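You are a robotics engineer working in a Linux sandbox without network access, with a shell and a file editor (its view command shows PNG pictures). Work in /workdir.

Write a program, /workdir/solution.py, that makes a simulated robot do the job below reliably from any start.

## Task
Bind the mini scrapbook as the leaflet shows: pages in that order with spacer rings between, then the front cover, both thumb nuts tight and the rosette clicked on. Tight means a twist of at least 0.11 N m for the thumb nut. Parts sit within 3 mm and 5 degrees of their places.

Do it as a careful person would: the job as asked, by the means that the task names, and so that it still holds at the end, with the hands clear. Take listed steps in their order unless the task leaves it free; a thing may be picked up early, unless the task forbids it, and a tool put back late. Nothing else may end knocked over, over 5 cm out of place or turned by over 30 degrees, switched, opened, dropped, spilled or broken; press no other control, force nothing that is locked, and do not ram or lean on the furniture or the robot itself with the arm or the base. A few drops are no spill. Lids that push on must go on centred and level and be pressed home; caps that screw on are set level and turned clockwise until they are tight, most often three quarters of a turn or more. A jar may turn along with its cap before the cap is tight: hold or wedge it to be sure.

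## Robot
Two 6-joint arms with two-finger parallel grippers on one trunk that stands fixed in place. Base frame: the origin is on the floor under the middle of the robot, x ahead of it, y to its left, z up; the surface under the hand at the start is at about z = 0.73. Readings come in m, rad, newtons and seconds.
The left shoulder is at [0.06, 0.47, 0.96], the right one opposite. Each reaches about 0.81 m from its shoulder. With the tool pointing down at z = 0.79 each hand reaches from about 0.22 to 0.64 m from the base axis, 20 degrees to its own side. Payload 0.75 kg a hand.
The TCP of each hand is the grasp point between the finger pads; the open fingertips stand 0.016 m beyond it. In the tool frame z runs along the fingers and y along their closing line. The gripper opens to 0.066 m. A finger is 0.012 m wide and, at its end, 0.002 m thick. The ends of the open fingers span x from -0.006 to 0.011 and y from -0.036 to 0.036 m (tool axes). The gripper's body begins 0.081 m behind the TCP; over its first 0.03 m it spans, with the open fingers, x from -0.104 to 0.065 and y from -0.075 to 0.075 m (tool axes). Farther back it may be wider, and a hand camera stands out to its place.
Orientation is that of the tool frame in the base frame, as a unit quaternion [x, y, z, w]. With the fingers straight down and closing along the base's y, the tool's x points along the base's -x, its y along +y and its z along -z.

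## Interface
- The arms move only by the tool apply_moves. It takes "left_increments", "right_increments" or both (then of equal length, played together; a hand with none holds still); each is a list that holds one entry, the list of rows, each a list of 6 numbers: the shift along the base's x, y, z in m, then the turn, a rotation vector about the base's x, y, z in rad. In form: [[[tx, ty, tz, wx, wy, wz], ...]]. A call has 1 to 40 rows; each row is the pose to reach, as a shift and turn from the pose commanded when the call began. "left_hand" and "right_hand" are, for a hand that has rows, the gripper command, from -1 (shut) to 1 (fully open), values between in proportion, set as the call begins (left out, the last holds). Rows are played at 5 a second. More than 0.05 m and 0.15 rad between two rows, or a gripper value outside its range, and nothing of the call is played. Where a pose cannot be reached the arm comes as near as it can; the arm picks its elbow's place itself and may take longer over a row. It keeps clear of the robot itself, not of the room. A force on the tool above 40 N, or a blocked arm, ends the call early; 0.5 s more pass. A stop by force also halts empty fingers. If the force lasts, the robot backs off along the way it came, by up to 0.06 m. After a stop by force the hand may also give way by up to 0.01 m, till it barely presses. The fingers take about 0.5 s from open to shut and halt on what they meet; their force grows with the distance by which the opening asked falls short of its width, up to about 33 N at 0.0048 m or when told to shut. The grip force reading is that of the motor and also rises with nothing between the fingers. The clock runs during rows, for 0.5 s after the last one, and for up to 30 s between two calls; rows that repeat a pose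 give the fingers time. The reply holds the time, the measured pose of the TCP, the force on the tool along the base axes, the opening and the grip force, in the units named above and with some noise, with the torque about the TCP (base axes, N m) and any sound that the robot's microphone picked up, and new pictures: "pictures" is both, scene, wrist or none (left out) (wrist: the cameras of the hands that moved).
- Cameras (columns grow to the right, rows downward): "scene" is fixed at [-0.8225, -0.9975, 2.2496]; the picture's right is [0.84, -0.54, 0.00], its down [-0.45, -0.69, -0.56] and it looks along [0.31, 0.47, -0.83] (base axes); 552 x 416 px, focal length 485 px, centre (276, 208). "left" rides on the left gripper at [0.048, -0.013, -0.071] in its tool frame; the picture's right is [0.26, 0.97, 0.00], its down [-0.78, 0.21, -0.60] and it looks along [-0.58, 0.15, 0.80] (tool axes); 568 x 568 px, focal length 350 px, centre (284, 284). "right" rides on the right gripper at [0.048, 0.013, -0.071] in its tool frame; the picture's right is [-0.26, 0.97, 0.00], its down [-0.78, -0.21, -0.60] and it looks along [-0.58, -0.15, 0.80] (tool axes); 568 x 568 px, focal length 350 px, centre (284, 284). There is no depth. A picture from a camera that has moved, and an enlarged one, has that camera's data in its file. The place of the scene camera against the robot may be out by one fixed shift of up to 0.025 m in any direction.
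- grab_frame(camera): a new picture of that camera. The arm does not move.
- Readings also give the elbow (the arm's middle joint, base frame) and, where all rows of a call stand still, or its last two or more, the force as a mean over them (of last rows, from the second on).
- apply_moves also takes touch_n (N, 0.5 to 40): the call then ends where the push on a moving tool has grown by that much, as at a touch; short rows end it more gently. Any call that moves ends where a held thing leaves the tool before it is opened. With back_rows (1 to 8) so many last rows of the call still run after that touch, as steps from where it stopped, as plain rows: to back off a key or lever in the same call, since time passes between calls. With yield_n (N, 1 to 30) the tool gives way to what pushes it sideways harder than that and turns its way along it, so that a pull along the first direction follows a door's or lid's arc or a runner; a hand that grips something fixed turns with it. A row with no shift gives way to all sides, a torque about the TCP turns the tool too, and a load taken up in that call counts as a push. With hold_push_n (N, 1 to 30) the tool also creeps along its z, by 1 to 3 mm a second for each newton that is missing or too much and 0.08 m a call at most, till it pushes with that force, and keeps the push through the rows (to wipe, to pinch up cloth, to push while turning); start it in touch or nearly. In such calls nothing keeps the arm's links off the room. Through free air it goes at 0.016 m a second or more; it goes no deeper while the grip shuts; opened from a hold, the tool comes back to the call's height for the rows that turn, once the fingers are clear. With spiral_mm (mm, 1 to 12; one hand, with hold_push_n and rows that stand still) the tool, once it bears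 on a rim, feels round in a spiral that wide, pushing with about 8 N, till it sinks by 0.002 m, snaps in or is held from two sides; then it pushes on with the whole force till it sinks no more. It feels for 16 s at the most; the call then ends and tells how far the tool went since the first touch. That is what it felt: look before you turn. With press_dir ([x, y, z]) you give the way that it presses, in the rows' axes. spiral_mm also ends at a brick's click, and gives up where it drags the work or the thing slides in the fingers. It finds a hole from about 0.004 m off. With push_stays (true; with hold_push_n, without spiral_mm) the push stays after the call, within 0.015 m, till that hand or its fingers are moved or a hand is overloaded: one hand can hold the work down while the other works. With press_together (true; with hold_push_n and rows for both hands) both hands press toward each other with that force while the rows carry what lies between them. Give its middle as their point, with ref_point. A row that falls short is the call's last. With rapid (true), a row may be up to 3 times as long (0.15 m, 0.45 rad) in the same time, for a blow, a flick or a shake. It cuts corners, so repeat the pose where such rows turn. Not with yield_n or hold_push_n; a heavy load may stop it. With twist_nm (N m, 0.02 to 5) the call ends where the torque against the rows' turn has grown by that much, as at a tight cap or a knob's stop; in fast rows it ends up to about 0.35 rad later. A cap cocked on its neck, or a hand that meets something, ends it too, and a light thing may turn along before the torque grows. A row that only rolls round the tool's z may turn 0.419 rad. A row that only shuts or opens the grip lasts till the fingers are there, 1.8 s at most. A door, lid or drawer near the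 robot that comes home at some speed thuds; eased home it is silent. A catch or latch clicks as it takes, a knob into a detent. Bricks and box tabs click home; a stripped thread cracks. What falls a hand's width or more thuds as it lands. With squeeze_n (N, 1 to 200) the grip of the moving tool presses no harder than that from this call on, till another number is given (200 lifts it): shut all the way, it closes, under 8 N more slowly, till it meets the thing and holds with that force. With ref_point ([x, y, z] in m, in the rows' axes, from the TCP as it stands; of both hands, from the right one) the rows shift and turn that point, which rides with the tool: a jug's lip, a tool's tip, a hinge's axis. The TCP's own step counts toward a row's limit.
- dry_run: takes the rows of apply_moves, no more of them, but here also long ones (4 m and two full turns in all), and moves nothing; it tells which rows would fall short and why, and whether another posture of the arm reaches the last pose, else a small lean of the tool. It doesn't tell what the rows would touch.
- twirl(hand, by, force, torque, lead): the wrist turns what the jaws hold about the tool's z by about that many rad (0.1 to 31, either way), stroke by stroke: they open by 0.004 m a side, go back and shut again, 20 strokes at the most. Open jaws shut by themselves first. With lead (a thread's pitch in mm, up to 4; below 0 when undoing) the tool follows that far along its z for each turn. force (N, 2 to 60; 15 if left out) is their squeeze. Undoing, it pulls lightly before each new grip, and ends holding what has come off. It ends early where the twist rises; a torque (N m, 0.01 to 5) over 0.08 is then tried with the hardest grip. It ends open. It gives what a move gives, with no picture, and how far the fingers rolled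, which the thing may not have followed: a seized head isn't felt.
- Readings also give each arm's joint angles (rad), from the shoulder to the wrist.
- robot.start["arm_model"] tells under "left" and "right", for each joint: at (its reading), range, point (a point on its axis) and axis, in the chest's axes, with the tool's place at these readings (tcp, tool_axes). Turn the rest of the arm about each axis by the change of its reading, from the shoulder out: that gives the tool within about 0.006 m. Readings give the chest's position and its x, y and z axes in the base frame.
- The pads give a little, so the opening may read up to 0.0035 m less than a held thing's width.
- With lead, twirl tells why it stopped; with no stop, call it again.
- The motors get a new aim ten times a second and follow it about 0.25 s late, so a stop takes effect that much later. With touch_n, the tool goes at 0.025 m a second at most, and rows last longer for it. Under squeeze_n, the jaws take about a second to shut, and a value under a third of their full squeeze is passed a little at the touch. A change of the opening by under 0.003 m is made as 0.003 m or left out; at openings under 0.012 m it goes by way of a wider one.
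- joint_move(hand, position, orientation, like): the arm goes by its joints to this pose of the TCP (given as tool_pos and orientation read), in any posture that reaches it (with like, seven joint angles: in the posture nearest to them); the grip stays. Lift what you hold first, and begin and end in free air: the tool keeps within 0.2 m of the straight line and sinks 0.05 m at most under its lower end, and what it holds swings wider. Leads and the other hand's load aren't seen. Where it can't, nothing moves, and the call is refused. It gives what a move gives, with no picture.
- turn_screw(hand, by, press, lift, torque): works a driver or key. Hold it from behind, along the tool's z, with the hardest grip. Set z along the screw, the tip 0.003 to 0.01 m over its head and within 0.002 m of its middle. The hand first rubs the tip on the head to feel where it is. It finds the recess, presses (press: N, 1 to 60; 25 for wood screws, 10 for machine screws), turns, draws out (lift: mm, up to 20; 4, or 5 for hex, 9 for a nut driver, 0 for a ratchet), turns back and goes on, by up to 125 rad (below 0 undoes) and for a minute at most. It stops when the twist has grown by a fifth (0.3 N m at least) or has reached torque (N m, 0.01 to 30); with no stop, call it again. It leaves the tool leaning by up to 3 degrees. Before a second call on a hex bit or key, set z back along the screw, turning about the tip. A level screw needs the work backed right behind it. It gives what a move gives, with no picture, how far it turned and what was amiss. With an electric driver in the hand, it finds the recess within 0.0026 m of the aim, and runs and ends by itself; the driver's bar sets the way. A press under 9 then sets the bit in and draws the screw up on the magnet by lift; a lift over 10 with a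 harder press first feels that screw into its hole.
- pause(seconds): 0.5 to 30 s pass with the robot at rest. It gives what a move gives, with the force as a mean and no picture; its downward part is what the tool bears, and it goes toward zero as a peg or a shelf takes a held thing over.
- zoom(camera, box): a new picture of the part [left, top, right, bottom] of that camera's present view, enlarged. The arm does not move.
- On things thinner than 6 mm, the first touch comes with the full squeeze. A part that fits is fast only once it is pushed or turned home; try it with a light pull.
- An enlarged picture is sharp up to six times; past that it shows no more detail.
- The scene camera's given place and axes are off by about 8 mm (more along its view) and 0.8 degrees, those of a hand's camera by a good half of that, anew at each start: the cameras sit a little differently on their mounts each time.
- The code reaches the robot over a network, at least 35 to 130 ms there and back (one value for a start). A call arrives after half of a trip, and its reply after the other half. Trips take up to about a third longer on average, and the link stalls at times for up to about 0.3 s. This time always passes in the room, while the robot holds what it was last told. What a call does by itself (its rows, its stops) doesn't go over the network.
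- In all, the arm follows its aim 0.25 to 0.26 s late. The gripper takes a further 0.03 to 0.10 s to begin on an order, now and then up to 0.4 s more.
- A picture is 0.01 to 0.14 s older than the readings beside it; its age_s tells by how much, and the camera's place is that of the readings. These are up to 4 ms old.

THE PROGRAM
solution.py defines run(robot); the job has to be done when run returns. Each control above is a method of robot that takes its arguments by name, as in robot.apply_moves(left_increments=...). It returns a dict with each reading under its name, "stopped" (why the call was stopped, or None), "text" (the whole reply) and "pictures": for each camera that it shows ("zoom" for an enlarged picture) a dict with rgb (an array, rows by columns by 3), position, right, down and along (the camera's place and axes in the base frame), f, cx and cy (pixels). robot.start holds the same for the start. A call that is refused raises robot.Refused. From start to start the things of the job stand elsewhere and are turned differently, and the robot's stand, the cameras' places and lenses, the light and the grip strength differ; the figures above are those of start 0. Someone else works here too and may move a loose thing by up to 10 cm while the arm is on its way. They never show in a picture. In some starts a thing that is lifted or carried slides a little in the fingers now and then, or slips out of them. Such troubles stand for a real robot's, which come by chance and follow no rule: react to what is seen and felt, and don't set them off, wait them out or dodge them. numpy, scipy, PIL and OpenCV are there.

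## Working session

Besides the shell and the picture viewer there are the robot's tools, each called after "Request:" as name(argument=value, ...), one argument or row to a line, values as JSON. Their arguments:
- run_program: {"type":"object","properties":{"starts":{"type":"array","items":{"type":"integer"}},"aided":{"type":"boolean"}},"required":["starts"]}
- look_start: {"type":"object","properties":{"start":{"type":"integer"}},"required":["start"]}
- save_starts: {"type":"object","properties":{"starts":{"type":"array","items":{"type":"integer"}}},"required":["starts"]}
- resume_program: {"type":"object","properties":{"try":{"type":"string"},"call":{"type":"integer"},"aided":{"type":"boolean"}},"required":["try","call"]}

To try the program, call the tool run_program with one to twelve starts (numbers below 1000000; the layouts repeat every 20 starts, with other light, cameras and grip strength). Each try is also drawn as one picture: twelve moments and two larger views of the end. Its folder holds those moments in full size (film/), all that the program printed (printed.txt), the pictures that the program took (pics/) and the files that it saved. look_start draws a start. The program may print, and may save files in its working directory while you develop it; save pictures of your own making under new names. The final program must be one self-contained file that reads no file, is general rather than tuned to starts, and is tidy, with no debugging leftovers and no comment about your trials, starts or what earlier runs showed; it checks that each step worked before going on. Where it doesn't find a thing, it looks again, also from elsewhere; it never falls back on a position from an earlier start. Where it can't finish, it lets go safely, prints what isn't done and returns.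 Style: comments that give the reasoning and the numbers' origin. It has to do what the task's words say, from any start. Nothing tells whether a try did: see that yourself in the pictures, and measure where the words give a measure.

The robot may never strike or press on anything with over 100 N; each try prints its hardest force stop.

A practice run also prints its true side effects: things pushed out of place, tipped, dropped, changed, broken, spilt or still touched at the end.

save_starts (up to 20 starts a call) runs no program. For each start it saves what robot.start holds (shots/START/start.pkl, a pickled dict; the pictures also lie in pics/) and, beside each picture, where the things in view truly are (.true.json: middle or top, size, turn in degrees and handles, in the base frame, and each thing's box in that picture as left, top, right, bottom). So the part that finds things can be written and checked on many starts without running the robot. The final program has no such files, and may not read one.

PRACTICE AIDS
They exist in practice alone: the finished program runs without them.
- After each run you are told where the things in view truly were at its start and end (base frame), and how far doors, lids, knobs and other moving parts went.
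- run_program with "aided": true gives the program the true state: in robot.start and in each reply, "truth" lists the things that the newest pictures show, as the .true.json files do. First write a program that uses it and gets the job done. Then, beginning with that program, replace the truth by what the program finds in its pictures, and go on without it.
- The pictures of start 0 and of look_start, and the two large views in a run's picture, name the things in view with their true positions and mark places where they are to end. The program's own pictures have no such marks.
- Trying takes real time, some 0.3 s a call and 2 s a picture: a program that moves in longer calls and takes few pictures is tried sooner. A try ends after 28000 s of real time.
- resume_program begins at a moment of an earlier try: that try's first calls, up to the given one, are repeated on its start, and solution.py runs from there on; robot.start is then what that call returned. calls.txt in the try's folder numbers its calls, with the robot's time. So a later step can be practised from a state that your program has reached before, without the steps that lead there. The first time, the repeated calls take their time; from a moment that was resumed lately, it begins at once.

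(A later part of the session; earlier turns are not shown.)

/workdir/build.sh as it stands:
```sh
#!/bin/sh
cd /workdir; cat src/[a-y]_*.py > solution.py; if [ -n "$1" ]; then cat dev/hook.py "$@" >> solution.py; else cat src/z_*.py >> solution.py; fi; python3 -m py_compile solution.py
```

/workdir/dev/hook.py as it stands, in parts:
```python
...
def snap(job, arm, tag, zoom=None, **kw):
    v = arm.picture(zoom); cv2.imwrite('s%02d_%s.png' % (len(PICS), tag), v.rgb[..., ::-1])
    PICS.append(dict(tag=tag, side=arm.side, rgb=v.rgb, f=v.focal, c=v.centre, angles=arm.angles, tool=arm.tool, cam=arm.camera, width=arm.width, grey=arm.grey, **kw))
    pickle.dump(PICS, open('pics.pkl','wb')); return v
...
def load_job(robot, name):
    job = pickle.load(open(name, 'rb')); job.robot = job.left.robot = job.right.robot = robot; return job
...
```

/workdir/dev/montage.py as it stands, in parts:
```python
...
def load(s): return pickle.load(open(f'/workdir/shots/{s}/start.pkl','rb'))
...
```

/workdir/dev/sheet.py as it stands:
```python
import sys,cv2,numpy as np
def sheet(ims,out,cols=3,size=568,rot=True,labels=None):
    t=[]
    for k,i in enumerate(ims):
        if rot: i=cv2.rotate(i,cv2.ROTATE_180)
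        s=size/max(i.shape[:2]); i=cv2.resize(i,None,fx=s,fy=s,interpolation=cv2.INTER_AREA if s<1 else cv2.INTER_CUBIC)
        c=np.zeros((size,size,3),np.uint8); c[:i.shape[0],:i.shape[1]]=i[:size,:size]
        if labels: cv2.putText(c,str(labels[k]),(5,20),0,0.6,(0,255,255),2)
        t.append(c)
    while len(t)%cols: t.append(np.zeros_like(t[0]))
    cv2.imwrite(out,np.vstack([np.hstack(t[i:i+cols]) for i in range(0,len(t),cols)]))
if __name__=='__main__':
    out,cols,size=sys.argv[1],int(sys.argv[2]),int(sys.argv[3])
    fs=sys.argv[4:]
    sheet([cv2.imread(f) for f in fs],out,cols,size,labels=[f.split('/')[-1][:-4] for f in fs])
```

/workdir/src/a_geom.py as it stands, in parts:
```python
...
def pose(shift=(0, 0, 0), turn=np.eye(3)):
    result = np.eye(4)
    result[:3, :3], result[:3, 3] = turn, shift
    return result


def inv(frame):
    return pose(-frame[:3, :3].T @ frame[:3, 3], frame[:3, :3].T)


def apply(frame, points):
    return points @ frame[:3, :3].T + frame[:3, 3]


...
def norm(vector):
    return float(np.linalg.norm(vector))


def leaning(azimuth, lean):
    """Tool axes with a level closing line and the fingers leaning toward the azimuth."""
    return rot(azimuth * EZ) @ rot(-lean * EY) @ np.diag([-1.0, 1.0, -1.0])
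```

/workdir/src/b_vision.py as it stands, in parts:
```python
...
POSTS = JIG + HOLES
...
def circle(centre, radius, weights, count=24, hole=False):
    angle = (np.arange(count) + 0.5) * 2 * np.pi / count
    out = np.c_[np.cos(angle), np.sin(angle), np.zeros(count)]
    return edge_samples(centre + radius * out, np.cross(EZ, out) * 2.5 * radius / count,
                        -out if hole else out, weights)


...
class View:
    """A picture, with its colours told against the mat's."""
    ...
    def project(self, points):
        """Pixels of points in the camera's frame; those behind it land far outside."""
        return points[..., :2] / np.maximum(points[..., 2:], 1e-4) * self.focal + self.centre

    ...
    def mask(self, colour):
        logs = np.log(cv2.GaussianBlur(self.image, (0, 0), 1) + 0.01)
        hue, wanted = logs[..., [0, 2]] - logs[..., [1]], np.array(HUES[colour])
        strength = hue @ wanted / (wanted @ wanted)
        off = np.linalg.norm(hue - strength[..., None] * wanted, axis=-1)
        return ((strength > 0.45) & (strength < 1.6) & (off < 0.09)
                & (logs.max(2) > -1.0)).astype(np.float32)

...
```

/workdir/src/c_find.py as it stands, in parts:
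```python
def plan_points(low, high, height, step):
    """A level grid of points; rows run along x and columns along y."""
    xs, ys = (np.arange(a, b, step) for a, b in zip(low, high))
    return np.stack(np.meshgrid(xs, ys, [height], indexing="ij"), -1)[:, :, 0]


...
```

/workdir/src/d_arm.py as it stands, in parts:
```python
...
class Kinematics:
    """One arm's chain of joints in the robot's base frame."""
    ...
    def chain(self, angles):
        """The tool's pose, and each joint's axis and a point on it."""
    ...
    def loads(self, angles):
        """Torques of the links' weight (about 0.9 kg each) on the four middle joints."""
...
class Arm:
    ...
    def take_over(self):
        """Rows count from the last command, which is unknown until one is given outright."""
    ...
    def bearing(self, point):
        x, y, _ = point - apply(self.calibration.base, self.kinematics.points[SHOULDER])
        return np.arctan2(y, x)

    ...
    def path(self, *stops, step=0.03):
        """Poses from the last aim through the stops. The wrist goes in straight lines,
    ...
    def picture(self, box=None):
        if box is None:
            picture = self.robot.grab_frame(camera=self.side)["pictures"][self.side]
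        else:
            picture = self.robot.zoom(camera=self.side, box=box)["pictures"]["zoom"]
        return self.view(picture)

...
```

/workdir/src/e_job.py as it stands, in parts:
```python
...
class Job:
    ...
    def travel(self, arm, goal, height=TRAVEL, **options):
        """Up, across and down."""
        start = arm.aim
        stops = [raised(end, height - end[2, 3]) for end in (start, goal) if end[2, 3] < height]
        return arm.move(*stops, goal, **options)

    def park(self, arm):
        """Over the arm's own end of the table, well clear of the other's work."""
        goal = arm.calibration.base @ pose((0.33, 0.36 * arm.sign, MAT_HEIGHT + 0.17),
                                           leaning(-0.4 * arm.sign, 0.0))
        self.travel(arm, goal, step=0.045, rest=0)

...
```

View /workdir/dev/a.png

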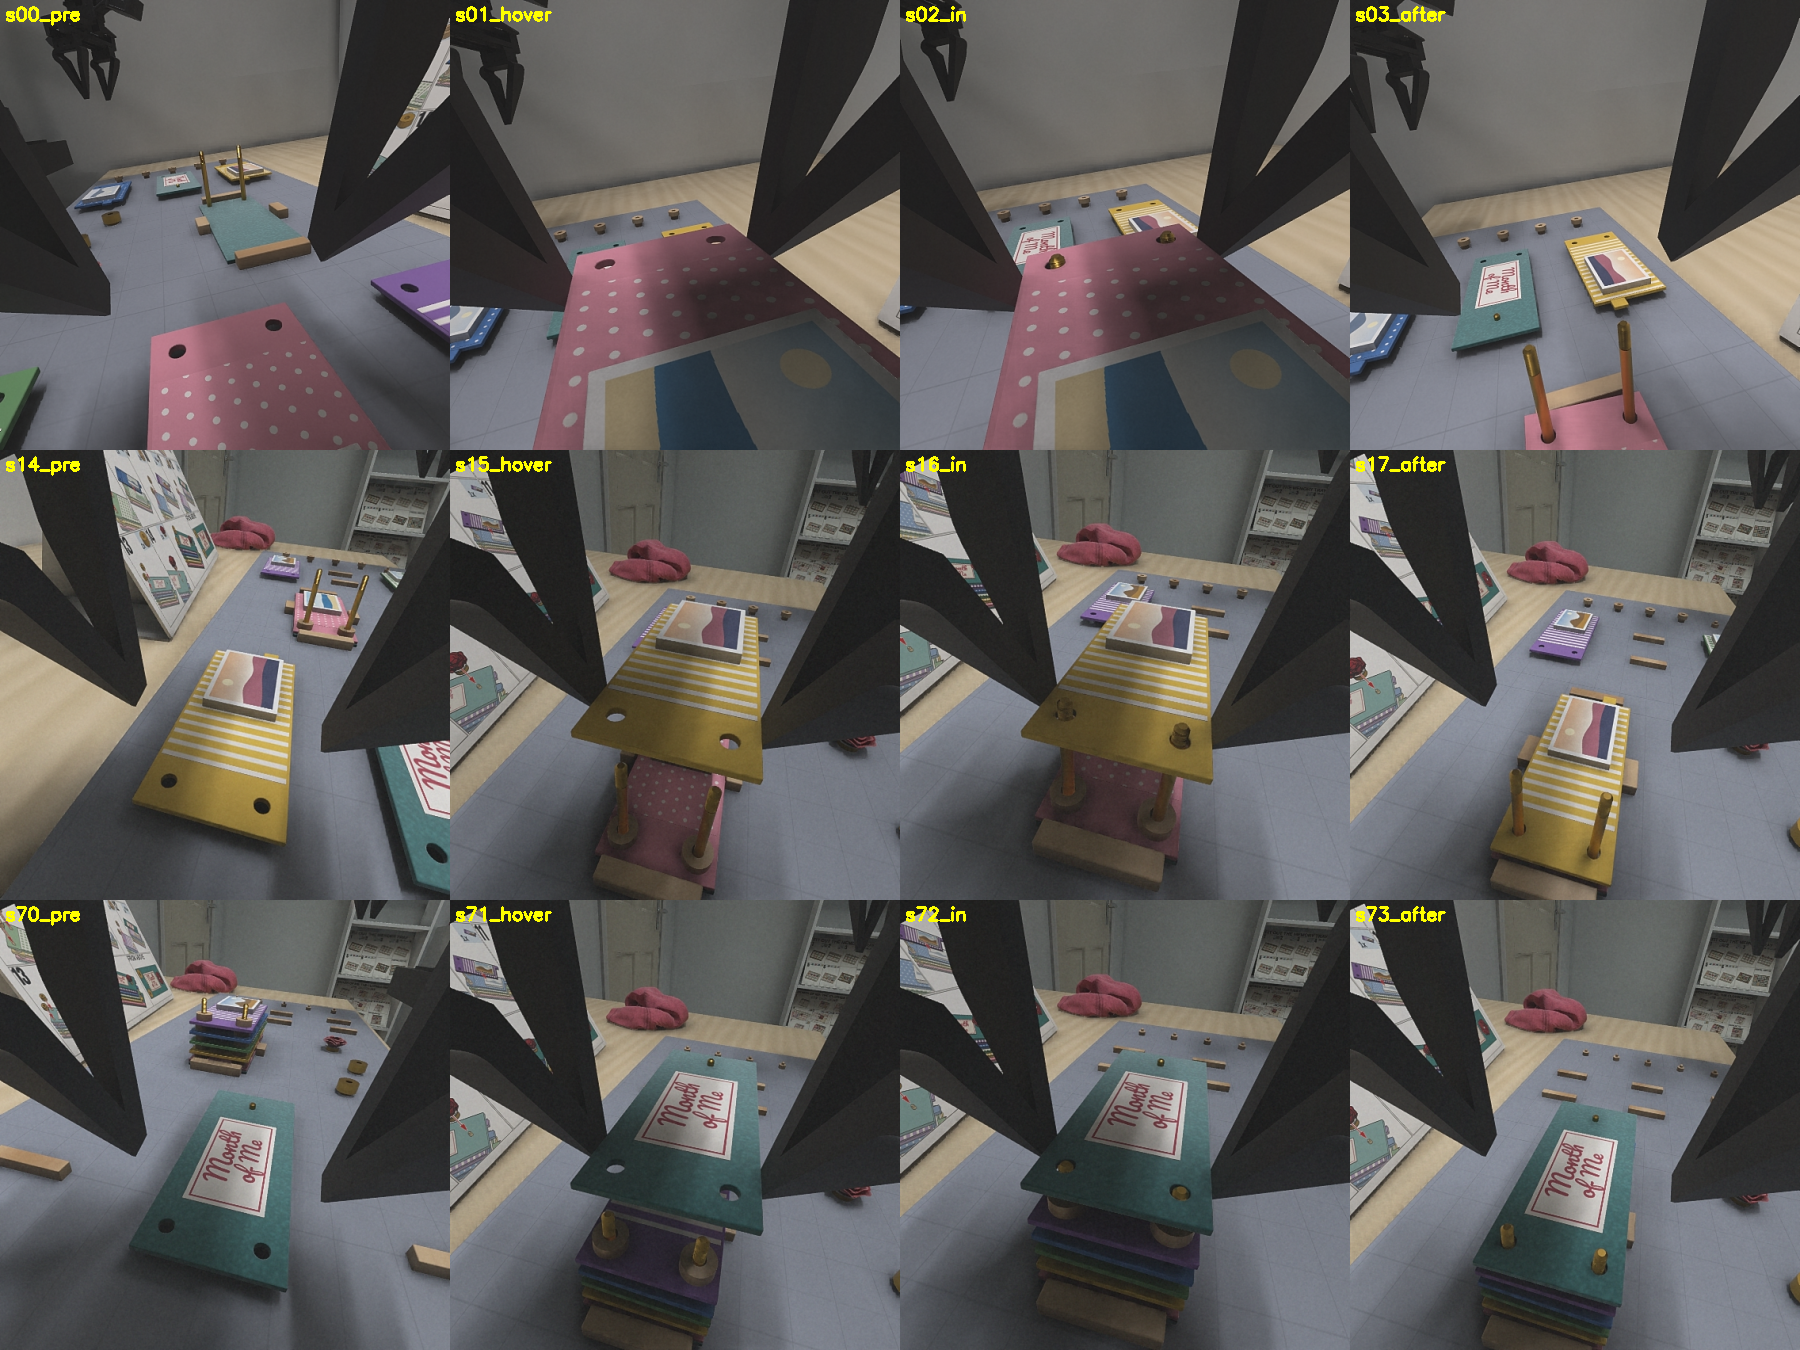

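```bash
cd /workdir/runs/019_start0; python3 ../../dev/sheet.py ../../dev/a.png 5 380 s28* s29* s31* s42* s43* s45* s56* s57* s59* s04* s05* s06* s07* s08* s18* s20* s21* s22* s62* s64*
```

```text
(no output)
```

View /workdir/dev/a.png

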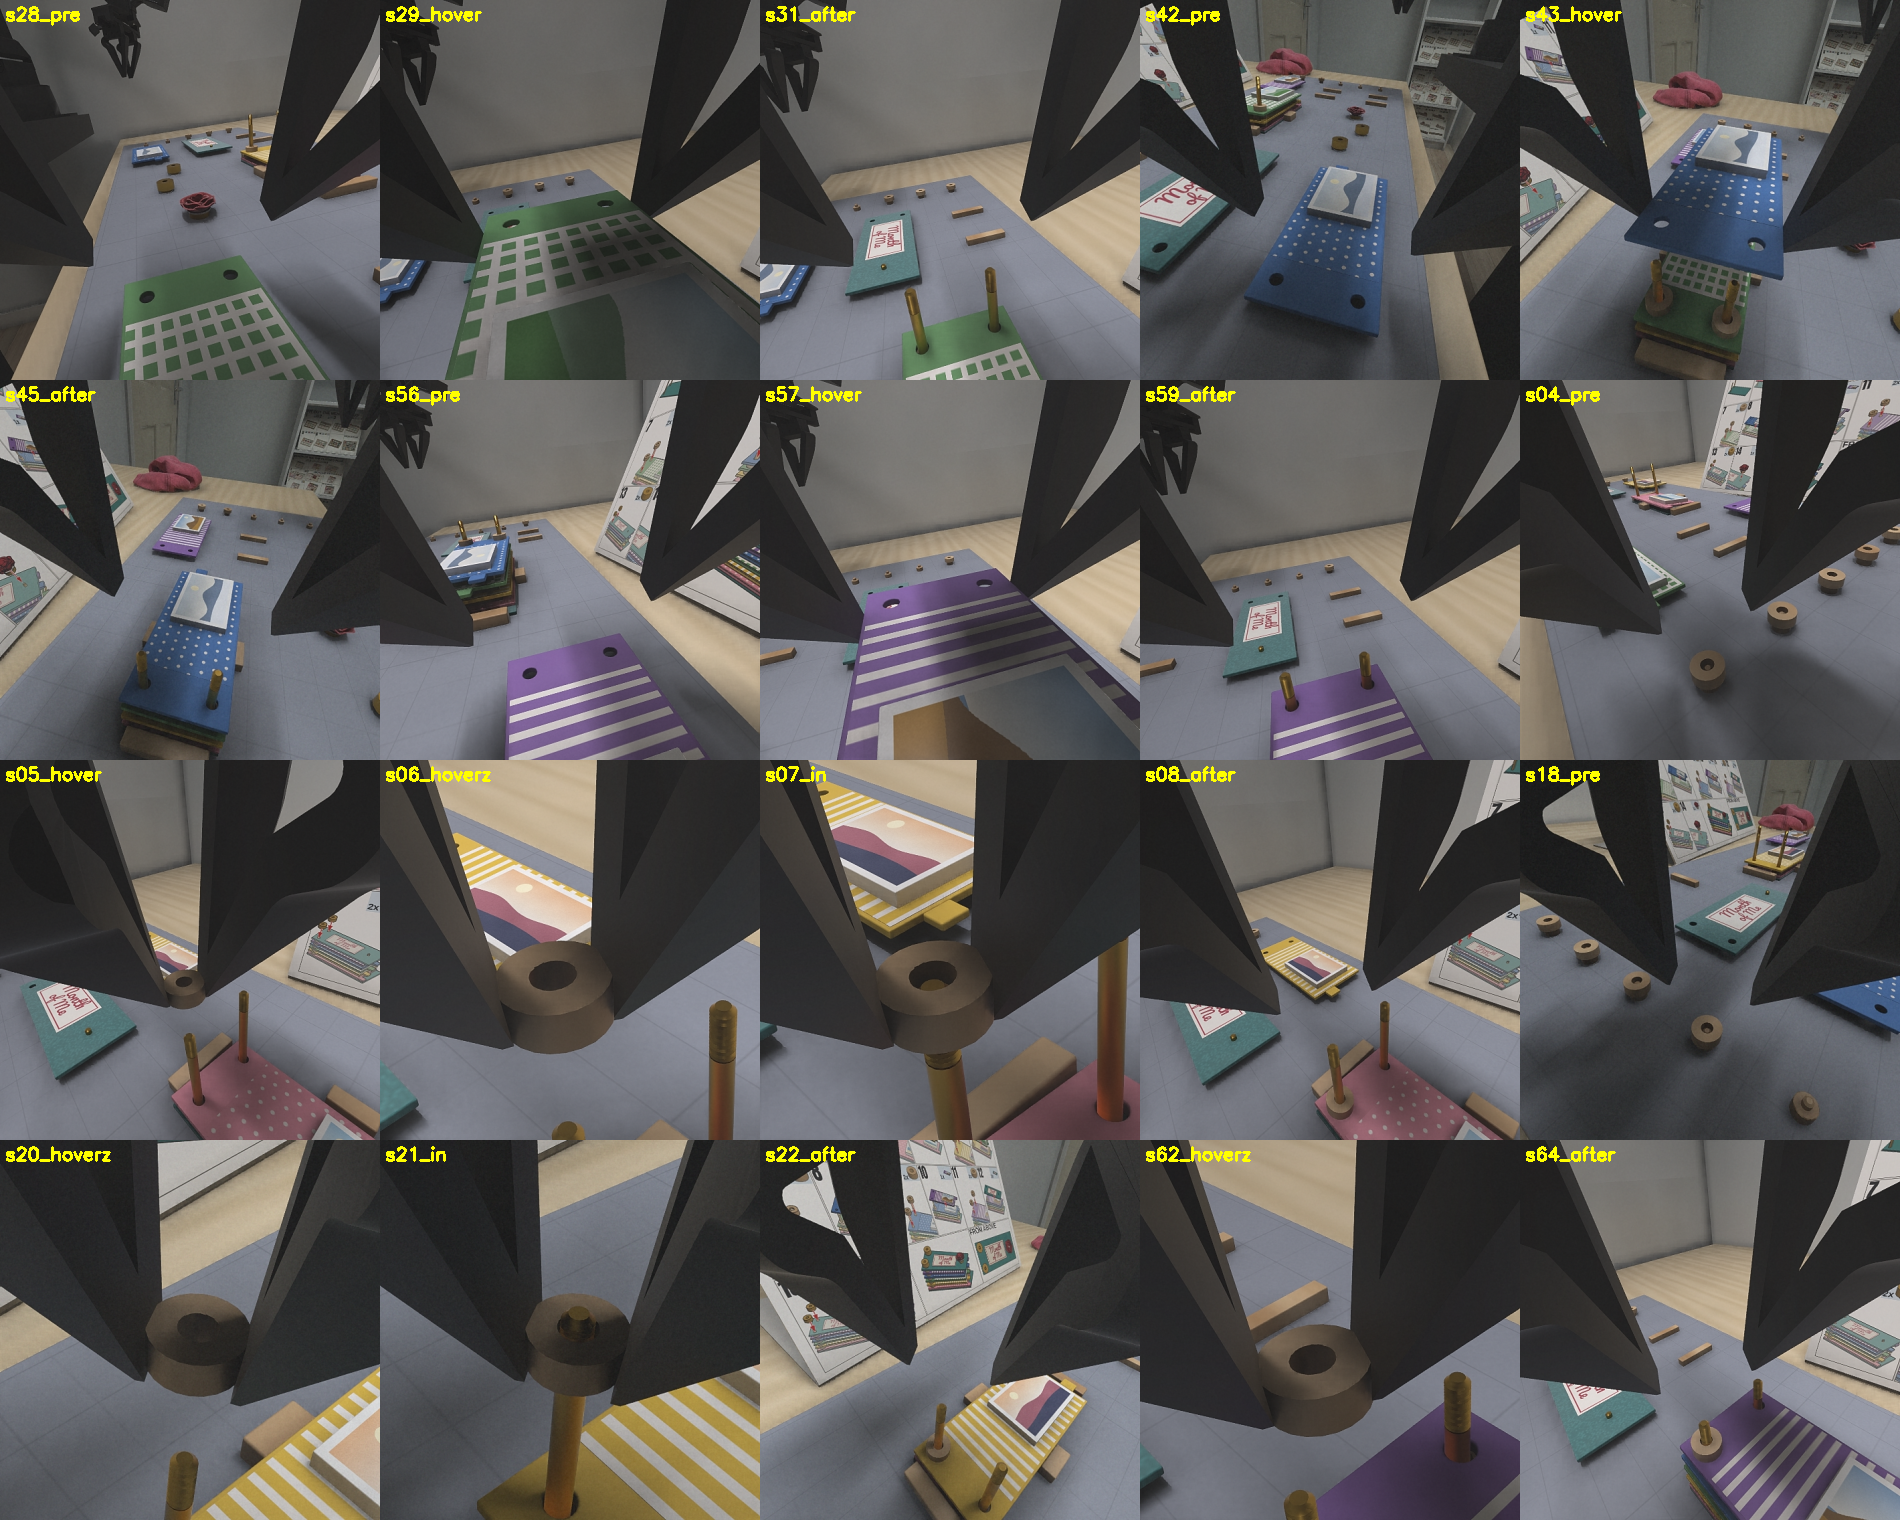

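```bash
cd /workdir; cat > dev/x5.py <<'E'
def run(robot):
    job = load_job(robot, '/workdir/runs/011_start0/job.pkl'); L, R = job.left, job.right
    L.take_over(); R.take_over()
    def at(A, p, az, lean, tag, half=45, dist=.12):
        T=pose(np.zeros(3),leaning(az,np.radians(lean))); cam=T@A.calibration.mount
        d=cam[:3,:3]@np.array([0,-.35,1]); d/=norm(d)
        T[:3,3]=p-dist*d-cam[:3,3]
        job.travel(A,T,max(T[2,3],.1),rest=2)
        v=A.picture(); c=v.project(apply(inv(A.camera),p)).round().astype(int)
        print(tag,T[:3,3],c)
        snap(job,A,tag,[int(c[0]-half),int(c[1]-half),int(c[0]+half),int(c[1]+half)])
    job.park(L)
    p=np.array([-.075,-.062,.008]); b=R.bearing(p)
    at(R,p,b,0,'ros0',60); at(R,p,b,25,'ros25',60,.13); at(R,p,b+.7,40,'ros40',50,.16); at(R,p,b-.7,20,'rosb',60,.13)
    job.park(R)
    p=np.array([0,.19-.054,.012]); b=L.bearing(p)
    at(L,p,b,0,'stud0'); at(L,p,b,35,'stud35',45,.14); at(L,p,b-.9,20,'studb',45,.13)
    p=np.array([-.075,.065,.005]); at(L,p,L.bearing(p),35,'nut35',45,.15)
    p=POSTS[1]+[0,0,.055]; at(L,p,L.bearing(p),25,'post',45,.12)
    T=robot.grab_frame(camera='scene')['truth']; T=T if isinstance(T,list) else T['things']
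    for t in T:
        if t['name'][:4] in ('snap','thum','fron','back','bind'): print(t)
    print([k for k in robot.grab_frame(camera='left')])
E
./build.sh dev/x5.py
```

```text
(no output)
```

Request:
resume_program(
  try="011_start0",
  call=39,
  aided=true,
)

```text
start 0: the program ran to its end; ended at 91 s after 33 calls; force stops 0; side effects: none; picture: runs/023_start0/film.png
truly, at the start (base frame, m): photo page middle [0.433, -0.22, 0.759], turned -90.0 degrees; spacer ring middle [0.333, 0.3, 0.757], turned -90.0 degrees; spacer ring middle [0.333, -0.34, 0.757], turned -90.0 degrees; photo page middle [0.533, 0.17, 0.759], turned -90.0 degrees; spacer ring middle [0.383, 0.3, 0.757], turned -90.0 degrees; spacer ring middle [0.383, -0.34, 0.757], turned -90.0 degrees; photo page middle [0.333, -0.22, 0.759], turned -90.0 degrees; spacer ring middle [0.433, -0.34, 0.757], turned -90.0 degrees; photo page middle [0.333, 0.17, 0.759], turned -90.0 degrees; spacer ring middle [0.483, -0.34, 0.757], turned -90.0 degrees; photo page middle [0.533, -0.22, 0.759], turned -90.0 degrees; spacer ring middle [0.533, -0.34, 0.757], turned -90.0 degrees; front cover middle [0.433, 0.17, 0.758], turned -90.0 degrees; thumb nut middle [0.358, 0.045, 0.753], turned 90.0 degrees; thumb nut middle [0.34, -0.013, 0.753], turned 114.0 degrees; snap rosette middle [0.358, -0.082, 0.757], turned 90.0 degrees
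truly, at the end (base frame, m): photo page middle [0.433, -0.22, 0.759], turned -90.0 degrees; spacer ring middle [0.333, -0.34, 0.757], turned -90.0 degrees; photo page middle [0.533, 0.17, 0.759], turned -90.0 degrees; spacer ring middle [0.383, -0.34, 0.757], turned -90.0 degrees; photo page middle [0.333, -0.22, 0.759], turned -90.0 degrees; spacer ring middle [0.433, -0.34, 0.757], turned -90.0 degrees; photo page middle [0.333, 0.17, 0.759], turned -90.0 degrees; spacer ring middle [0.483, -0.34, 0.757], turned -90.0 degrees; photo page middle [0.533, -0.22, 0.759], turned -90.0 degrees; spacer ring middle [0.533, -0.34, 0.757], turned -90.0 degrees; front cover middle [0.433, 0.17, 0.758], turned -90.0 degrees; snap rosette middle [0.358, -0.082, 0.757], turned 90.0 degrees; back cover middle [0.478, -0.025, 0.778], turned -90.0 degrees; binding board middle [0.433, -0.02, 0.744], turned -90.0 degrees; mini scrapbook leaflet middle [0.743, -0.128, 0.863], turned -82.0 degrees; pink baby t-shirt middle [0.66, -0.566, 0.752], its own corners (two of the hem, then the upper outer ends) [[0.707, -0.593, 0.732], [0.647, -0.623, 0.732], [0.612, -0.595, 0.731], [0.738, -0.499, 0.731]], the middle of its top edge [0.631, -0.573, 0.76], 28% lying open
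ros0 [-0.07 -0.05  0.06] [289 156]
ros25 [-0.09 -0.08  0.07] [281 155]
ros40 [-0.08 -0.12  0.07] [283 149]
rosb [-0.09 -0.06  0.07] [285 151]
stud0 [0.01 0.13 0.05] [285 156]
stud35 [-0.02  0.16  0.07] [286 144]
studb [0.   0.14 0.06] [285 147]
nut35 [-0.09  0.09  0.07] [285 150]
post [0.06 0.06 0.1 ] [287 164]
{'name': 'front cover', 'centre': [0.433, 0.17, 0.758], 'size': [0.135, 0.058, 0.007], 'yaw': -90.0, 'tilt': 0, 'foot_top_z': [0.755, 0.762]}
{'name': 'thumb nut', 'centre': [0.34, -0.013, 0.753], 'size': [0.018, 0.018, 0.011], 'yaw': 114.0, 'tilt': 0, 'foot_top_z': [0.748, 0.759]}
{'name': 'snap rosette', 'centre': [0.358, -0.082, 0.757], 'size': [0.029, 0.029, 0.017], 'yaw': 90.0, 'tilt': 0, 'foot_top_z': [0.748, 0.765]}
{'name': 'back cover', 'centre': [0.478, -0.025, 0.778], 'size': [0.135, 0.058, 0.06], 'yaw': -90.0, 'tilt': 0, 'foot_top_z': [0.748, 0.808]}
{'name': 'binding board', 'centre': [0.433, -0.02, 0.744], 'size': [0.78, 0.31, 0.028], 'yaw': -90.0, 'tilt': 0, 'foot_top_z': [0.73, 0.758]}
['stopped', 'text', 'taken', 'truth', 'pictures']
```

```bash
cd /workdir/runs/023_start0; python3 ../../dev/sheet.py ../../dev/a.png 3 540 s0*.png
```

```text
(no output)
```

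View /workdir/dev/a.png

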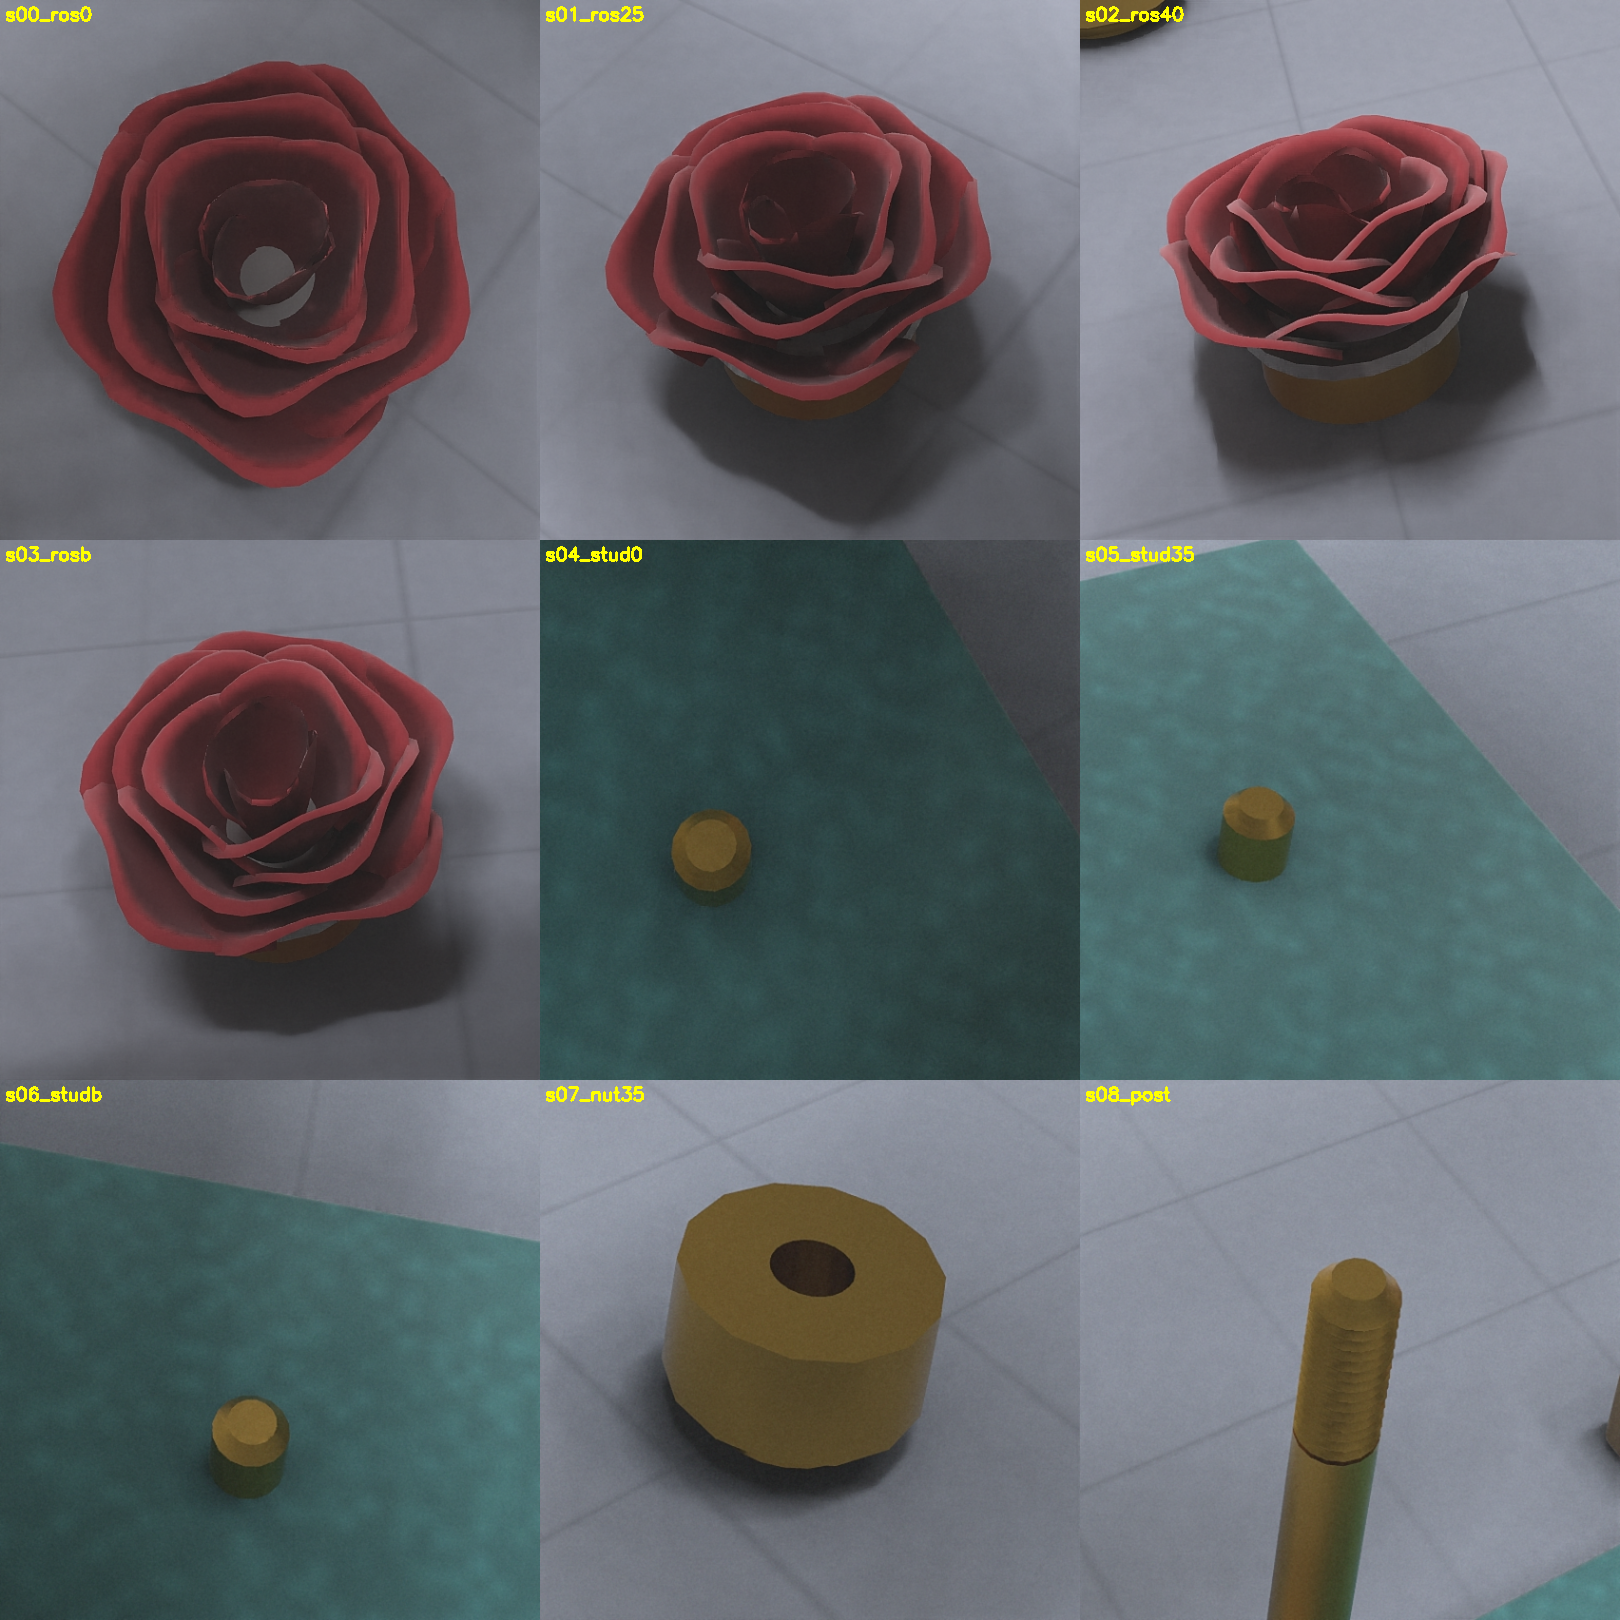

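```bash
cd /workdir; cat > dev/t13.py <<'E'
import pickle,numpy as np,sys,time
sys.path.insert(0,'/workdir'); from solution import *
P=pickle.load(open('runs/023_start0/pics.pkl','rb'))
def ray(k,x,y):
    p=P[k]; n=p['rgb'].shape[0]; x-=540*(k%3); y-=540*(k//3); u=np.array([n-1-(x+.5)*n/540+.5,n-1-(y+.5)*n/540+.5])
    d=p['cam'][:3,:3]@np.r_[(u-p['c'])/p['f'],1]; return p['cam'][:3,3],d/norm(d)
def tri(*r):
    A=sum(np.eye(3)-np.outer(d,d) for o,d in r); b=sum((np.eye(3)-np.outer(d,d))@o for o,d in r); x=np.linalg.solve(A,b)
    return x*1e3,[round(norm(np.cross(x-o,d))*1e3,2) for o,d in r]
def at(r,z): o,d=r; return (o+d*(z-o[2])/d[2])*1e3
print('stud top',tri(ray(4,711,845),ray(5,1263,803),ray(6,252,1421)))
print('stud r',at(ray(4,672,850),.013),at(ray(4,751,850),.013),at(ray(4,686,845),.014),at(ray(4,736,845),.014))
print('post',at(ray(8,1358,1279),.06),at(ray(8,1331,1277),.06),at(ray(8,1386,1281),.06),at(ray(8,1311,1290),.0585),at(ray(8,1402,1298),.0585))
def circ(pts):
    pts=np.array(pts)[:,:2]; s=np.linalg.lstsq(np.c_[2*pts,np.ones(len(pts))],(pts**2).sum(1),rcond=None)[0]; return s[:2],np.sqrt(s[2]+s[0]**2+s[1]**2)
print('socket foot',circ([at(ray(2,x,y),0) for x,y in [(1265,383),(1280,407),(1310,420),(1350,423),(1400,412),(1440,386),(1458,355)]]))
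for z in (.004,.005,.006): print('plate low',z,circ([at(ray(2,x,y),z) for x,y in [(1250,356),(1280,372),(1320,378),(1370,374),(1420,356),(1455,328),(1468,303)]]))
print('socket foot1',circ([at(ray(1,x,y),0) for x,y in [(733,380),(755,403),(785,415),(815,418),(850,412),(880,396),(900,372)]]))
print('centre hole',at(ray(0,267,272),.006))
out=[]
for k in range(4):
    p=P[k]; v=View(dict(rgb=p['rgb'],f=p['f'],cx=p['c'][0]+.5,cy=p['c'][1]+.5),p['grey']); m=v.mask('red')
    c=max(cv2.findContours(m.astype(np.uint8),0,1)[0],key=len)[:,0]
    for z in (.009,.011,.013):
        d=np.c_[(c-p['c'])/p['f'],np.ones(len(c))]@p['cam'][:3,:3].T; o=p['cam'][:3,3]; w=(o+d*((z-o[2])/d[:,2])[:,None])*1e3
        M=cv2.moments(cv2.convexHull(w[:,:2].astype(np.float32))); print(k,z,'%.1f %.1f r %.1f'%(M['m10']/M['m00'],M['m01']/M['m00'],np.sqrt(M['m00']/np.pi)))
E
python3 dev/t13.py
```

```text
stud top (array([  0.14, 142.03,  13.98]), [0.21, 0.18, 0.18])
stud r [  1.12 143.77  13.  ] [ -0.96 139.88  13.  ] [  0.72 143.06  14.  ] [ -0.58 140.61  14.  ]
post [64.13 50.95 60.  ] [64.91 52.2  60.  ] [63.33 49.64 60.  ] [65.74 52.81 58.5 ] [63.01 48.58 58.5 ]
socket foot (array([-75.29, -62.24]), np.float64(8.065656602600557))
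plate low 0.004 (array([-75.05, -60.34]), np.float64(9.891540638708742))
plate low 0.005 (array([-75.12, -61.75]), np.float64(9.788305259753768))
plate low 0.006 (array([-75.19, -63.15]), np.float64(9.68506988079881))
socket foot1 (array([-74.87, -62.08]), np.float64(7.793811554684785))
centre hole [-74.83 -61.76   6.  ]
0 0.009 -74.6 -61.4 r 14.8
0 0.011 -75.0 -61.8 r 14.6
0 0.013 -75.5 -62.2 r 14.3
1 0.009 -72.9 -59.9 r 15.0
1 0.011 -74.2 -61.2 r 14.7
1 0.013 -75.5 -62.5 r 14.4
2 0.009 -75.2 -57.7 r 15.2
2 0.011 -75.3 -60.7 r 14.9
2 0.013 -75.5 -63.7 r 14.5
3 0.009 -72.8 -62.1 r 15.0
3 0.011 -74.3 -62.2 r 14.7
3 0.013 -75.8 -62.3 r 14.4
```

```bash
cd /workdir
cat > dev/t10.py <<'E'
import pickle,numpy as np,sys
sys.path.insert(0,'/workdir'); from solution import *
np.set_printoptions(precision=3, suppress=True, linewidth=220)
D,kd=pickle.load(open('runs/012_start0/D.pkl','rb')); K=Kinematics.__new__(Kinematics); K.__dict__.update(kd)
E=[];T=[]
for d in D:
    tool,ax,pt=K.chain(d['q']); J=np.c_[np.cross(ax,tool[:3,3]-pt),ax]
    E.append(d['c']-d['q']); T.append(J@np.r_[d['F'],d['M']])
E=np.array(E);T=np.array(T); js=np.array([d['j'] for d in D])
for j in range(6):
    s=js==j if j<5 else js>=0
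    p=np.polyfit(E[s,j],T[s,j],1); print(j,p,'resid',np.std(np.polyval(p,E[s,j])-T[s,j]),'e range',E[s,j].min(),E[s,j].max(),'tau',T[s,j].min(),T[s,j].max())
    print('  e',(E[s,j][:24]*1e3).round(0)); print('  t',T[s,j][:24].round(2))
print(K.loads(D[0]['q']))
E
python3 dev/t10.py
```

```text
0 [-64.09    0.676] resid 0.27246836515799955 e range 0.004196803066173538 0.013860781539434153 tau -0.6495199999808137 0.8269890599703384
  e [12. 12. 11. 12. 11. 12. 13. 11. 12. 12. 12. 13. 13. 13. 13. 13. 13. 13. 13. 14. 13. 12. 11.  9.]
  t [-0.07 -0.31  0.5   0.12 -0.29 -0.12  0.39 -0.16 -0.3  -0.04 -0.13  0.03 -0.43 -0.09 -0.11 -0.16 -0.07 -0.05 -0.28 -0.22 -0.21 -0.08  0.54 -0.07]
1 [-50.655   0.203] resid 0.9683613255500058 e range -0.03597997955053667 0.021519858566437455 tau -2.3983099590140817 3.6718126580197943
  e [ 6. 11. 14. 16. 15. 16. 18. 16. 18. 20. 20. 18. 18. 20. 22. 14. 17. 20. 20. 16. 18. 20. 16. 13.]
  t [ 1.33 -1.62  0.09 -0.7   0.92  0.4  -0.75  0.12 -1.69 -2.22  0.26  0.44  0.73 -2.4  -1.13  0.95 -0.21 -1.9  -2.19  0.88 -0.06 -1.84 -0.79 -0.25]
2 [-64.116  -0.159] resid 2.108849044721565 e range -0.020907813747383708 -0.0019067897173563608 tau -2.6590908080613347 4.174144986924589
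  e [-13. -12.  -9. -12. -12.  -9.  -9. -10. -17. -18. -12. -12. -11. -10. -10. -13.  -9.  -8.  -7.  -6.  -2.  -6.  -5.  -7.]
  t [ 3.53  1.04  0.76 -1.89 -2.36 -1.66 -2.02 -1.74 -2.5  -1.95  1.46  1.35  0.91  0.16  0.55 -2.28  4.11  1.66  1.43 -1.14 -1.47 -2.29 -2.24  1.55]
3 [-7.335 -0.24 ] resid 0.09027108204894357 e range -0.03706581250044949 -0.020584519778182153 tau -0.2290269073754291 0.19081332516348676
  e [-30. -29. -31. -29. -28. -27. -26. -25. -24. -23. -31. -36. -35. -34. -33. -32. -31. -30. -31. -30. -29. -28. -29. -30.]
  t [ 0.01 -0.01 -0.09 -0.17 -0.16 -0.11  0.08 -0.07 -0.15 -0.23  0.03  0.08  0.11  0.03  0.05  0.12 -0.08 -0.05  0.13  0.03 -0.02 -0.08 -0.06 -0.13]
4 [-114.464   -1.379] resid 0.898806035462083 e range -0.02020583068162074 -0.0004856487389990338 tau -1.6978655966554286 2.163625805994644
  e [-14. -12. -11.  -7.  -6.  -4. -12. -13. -12. -11. -10.  -9.  -9.  -4.  -4. -16. -11. -10.  -9.  -8.  -5.  -4.  -7.  -8.]
  t [-0.45 -0.31 -0.07 -1.48 -0.97 -1.02  2.04  2.04 -0.01  0.24 -0.06 -0.02  0.07 -1.42 -0.67  1.95  0.07  0.43  0.33  0.5  -1.43 -1.2  -1.12 -1.18]
5 [ 0.092 -0.011] resid 0.02594161245617888 e range 0.020058731076952163 0.035775947906548033 tau -0.08408654504806962 0.08205285300889713
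  e [27. 26. 27. 27. 25. 24. 25. 31. 30. 29. 30. 29. 30. 28. 28. 27. 28. 28. 28. 28. 29. 26. 26. 26.]
  t [-0.01  0.   -0.01 -0.02  0.03  0.02 -0.   -0.01 -0.02  0.   -0.04 -0.04 -0.01  0.03 -0.08  0.01  0.08  0.03  0.01  0.02  0.04  0.01 -0.03  0.03]
[ 9.486  3.958 -0.056  0.183]
```

```bash
cd /workdir; cat > dev/t14.py <<'E'
import pickle,numpy as np,sys,time
sys.path.insert(0,'/workdir'); from solution import *
P=pickle.load(open('runs/019_start0/pics.pkl','rb'))
def V(p): return View(dict(rgb=p['rgb'],f=p['f'],cx=p['c'][0]+.5,cy=p['c'][1]+.5),p['grey'])
def plan(k,lo,hi,z,st):
    p=P[k]; v=V(p); im=v.plan(v.rgb.astype(np.float32),p['cam'],plan_points(lo,hi,z,st)).clip(0,255).astype(np.uint8)[...,::-1].copy()
    for x in np.arange(np.ceil(lo[0]*100),hi[0]*100+.1): r=int((x/100-lo[0])/st); cv2.putText(im,'%d'%(x*10),(0,r+4),0,.35,(0,255,255)); cv2.line(im,(25,r),(35,r),(0,255,255))
    for y in np.arange(np.ceil(lo[1]*100),hi[1]*100+.1): c=int((y/100-lo[1])/st); cv2.putText(im,'%d'%(y*10),(c-10,10),0,.3,(0,255,255)); cv2.line(im,(c,12),(c,22),(0,255,255))
    return im
a=plan(31,(.05,.12),(.15,.27),.007,.00025); b=plan(4,(-.05,-.27),(.05,-.12),.007,.00025)
def crop(k,pt,h=35):
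    p=P[k]; v=V(p); c=v.project(apply(inv(p['cam']),np.array(pt))).astype(int); im=cv2.resize(v.rgb[c[1]-h:c[1]+h,c[0]-h:c[0]+h,::-1],(400,400),interpolation=cv2.INTER_CUBIC)
    for z,r in((0,.006),(.006,.006),(.006,.0025),(.010,.0025)):
        for q in v.project(apply(inv(p['cam']),circle(np.array([*pt[:2],z]),r,0)['at'])): cv2.circle(im,tuple((((q-c+h)+.5)*200/h).astype(int)),1,(0,255,0),-1)
    return im[::-1,::-1]
c=np.hstack([crop(18,(-.1,.32,.006)),crop(32,(-.05,-.32,.006)),crop(18,(-.05,.32,.006))])
cv2.imwrite('dev/a.png',np.vstack([np.hstack([a,b])[:400,:1200],c]))
E
python3 dev/t14.py
```

```text
(no output)
```

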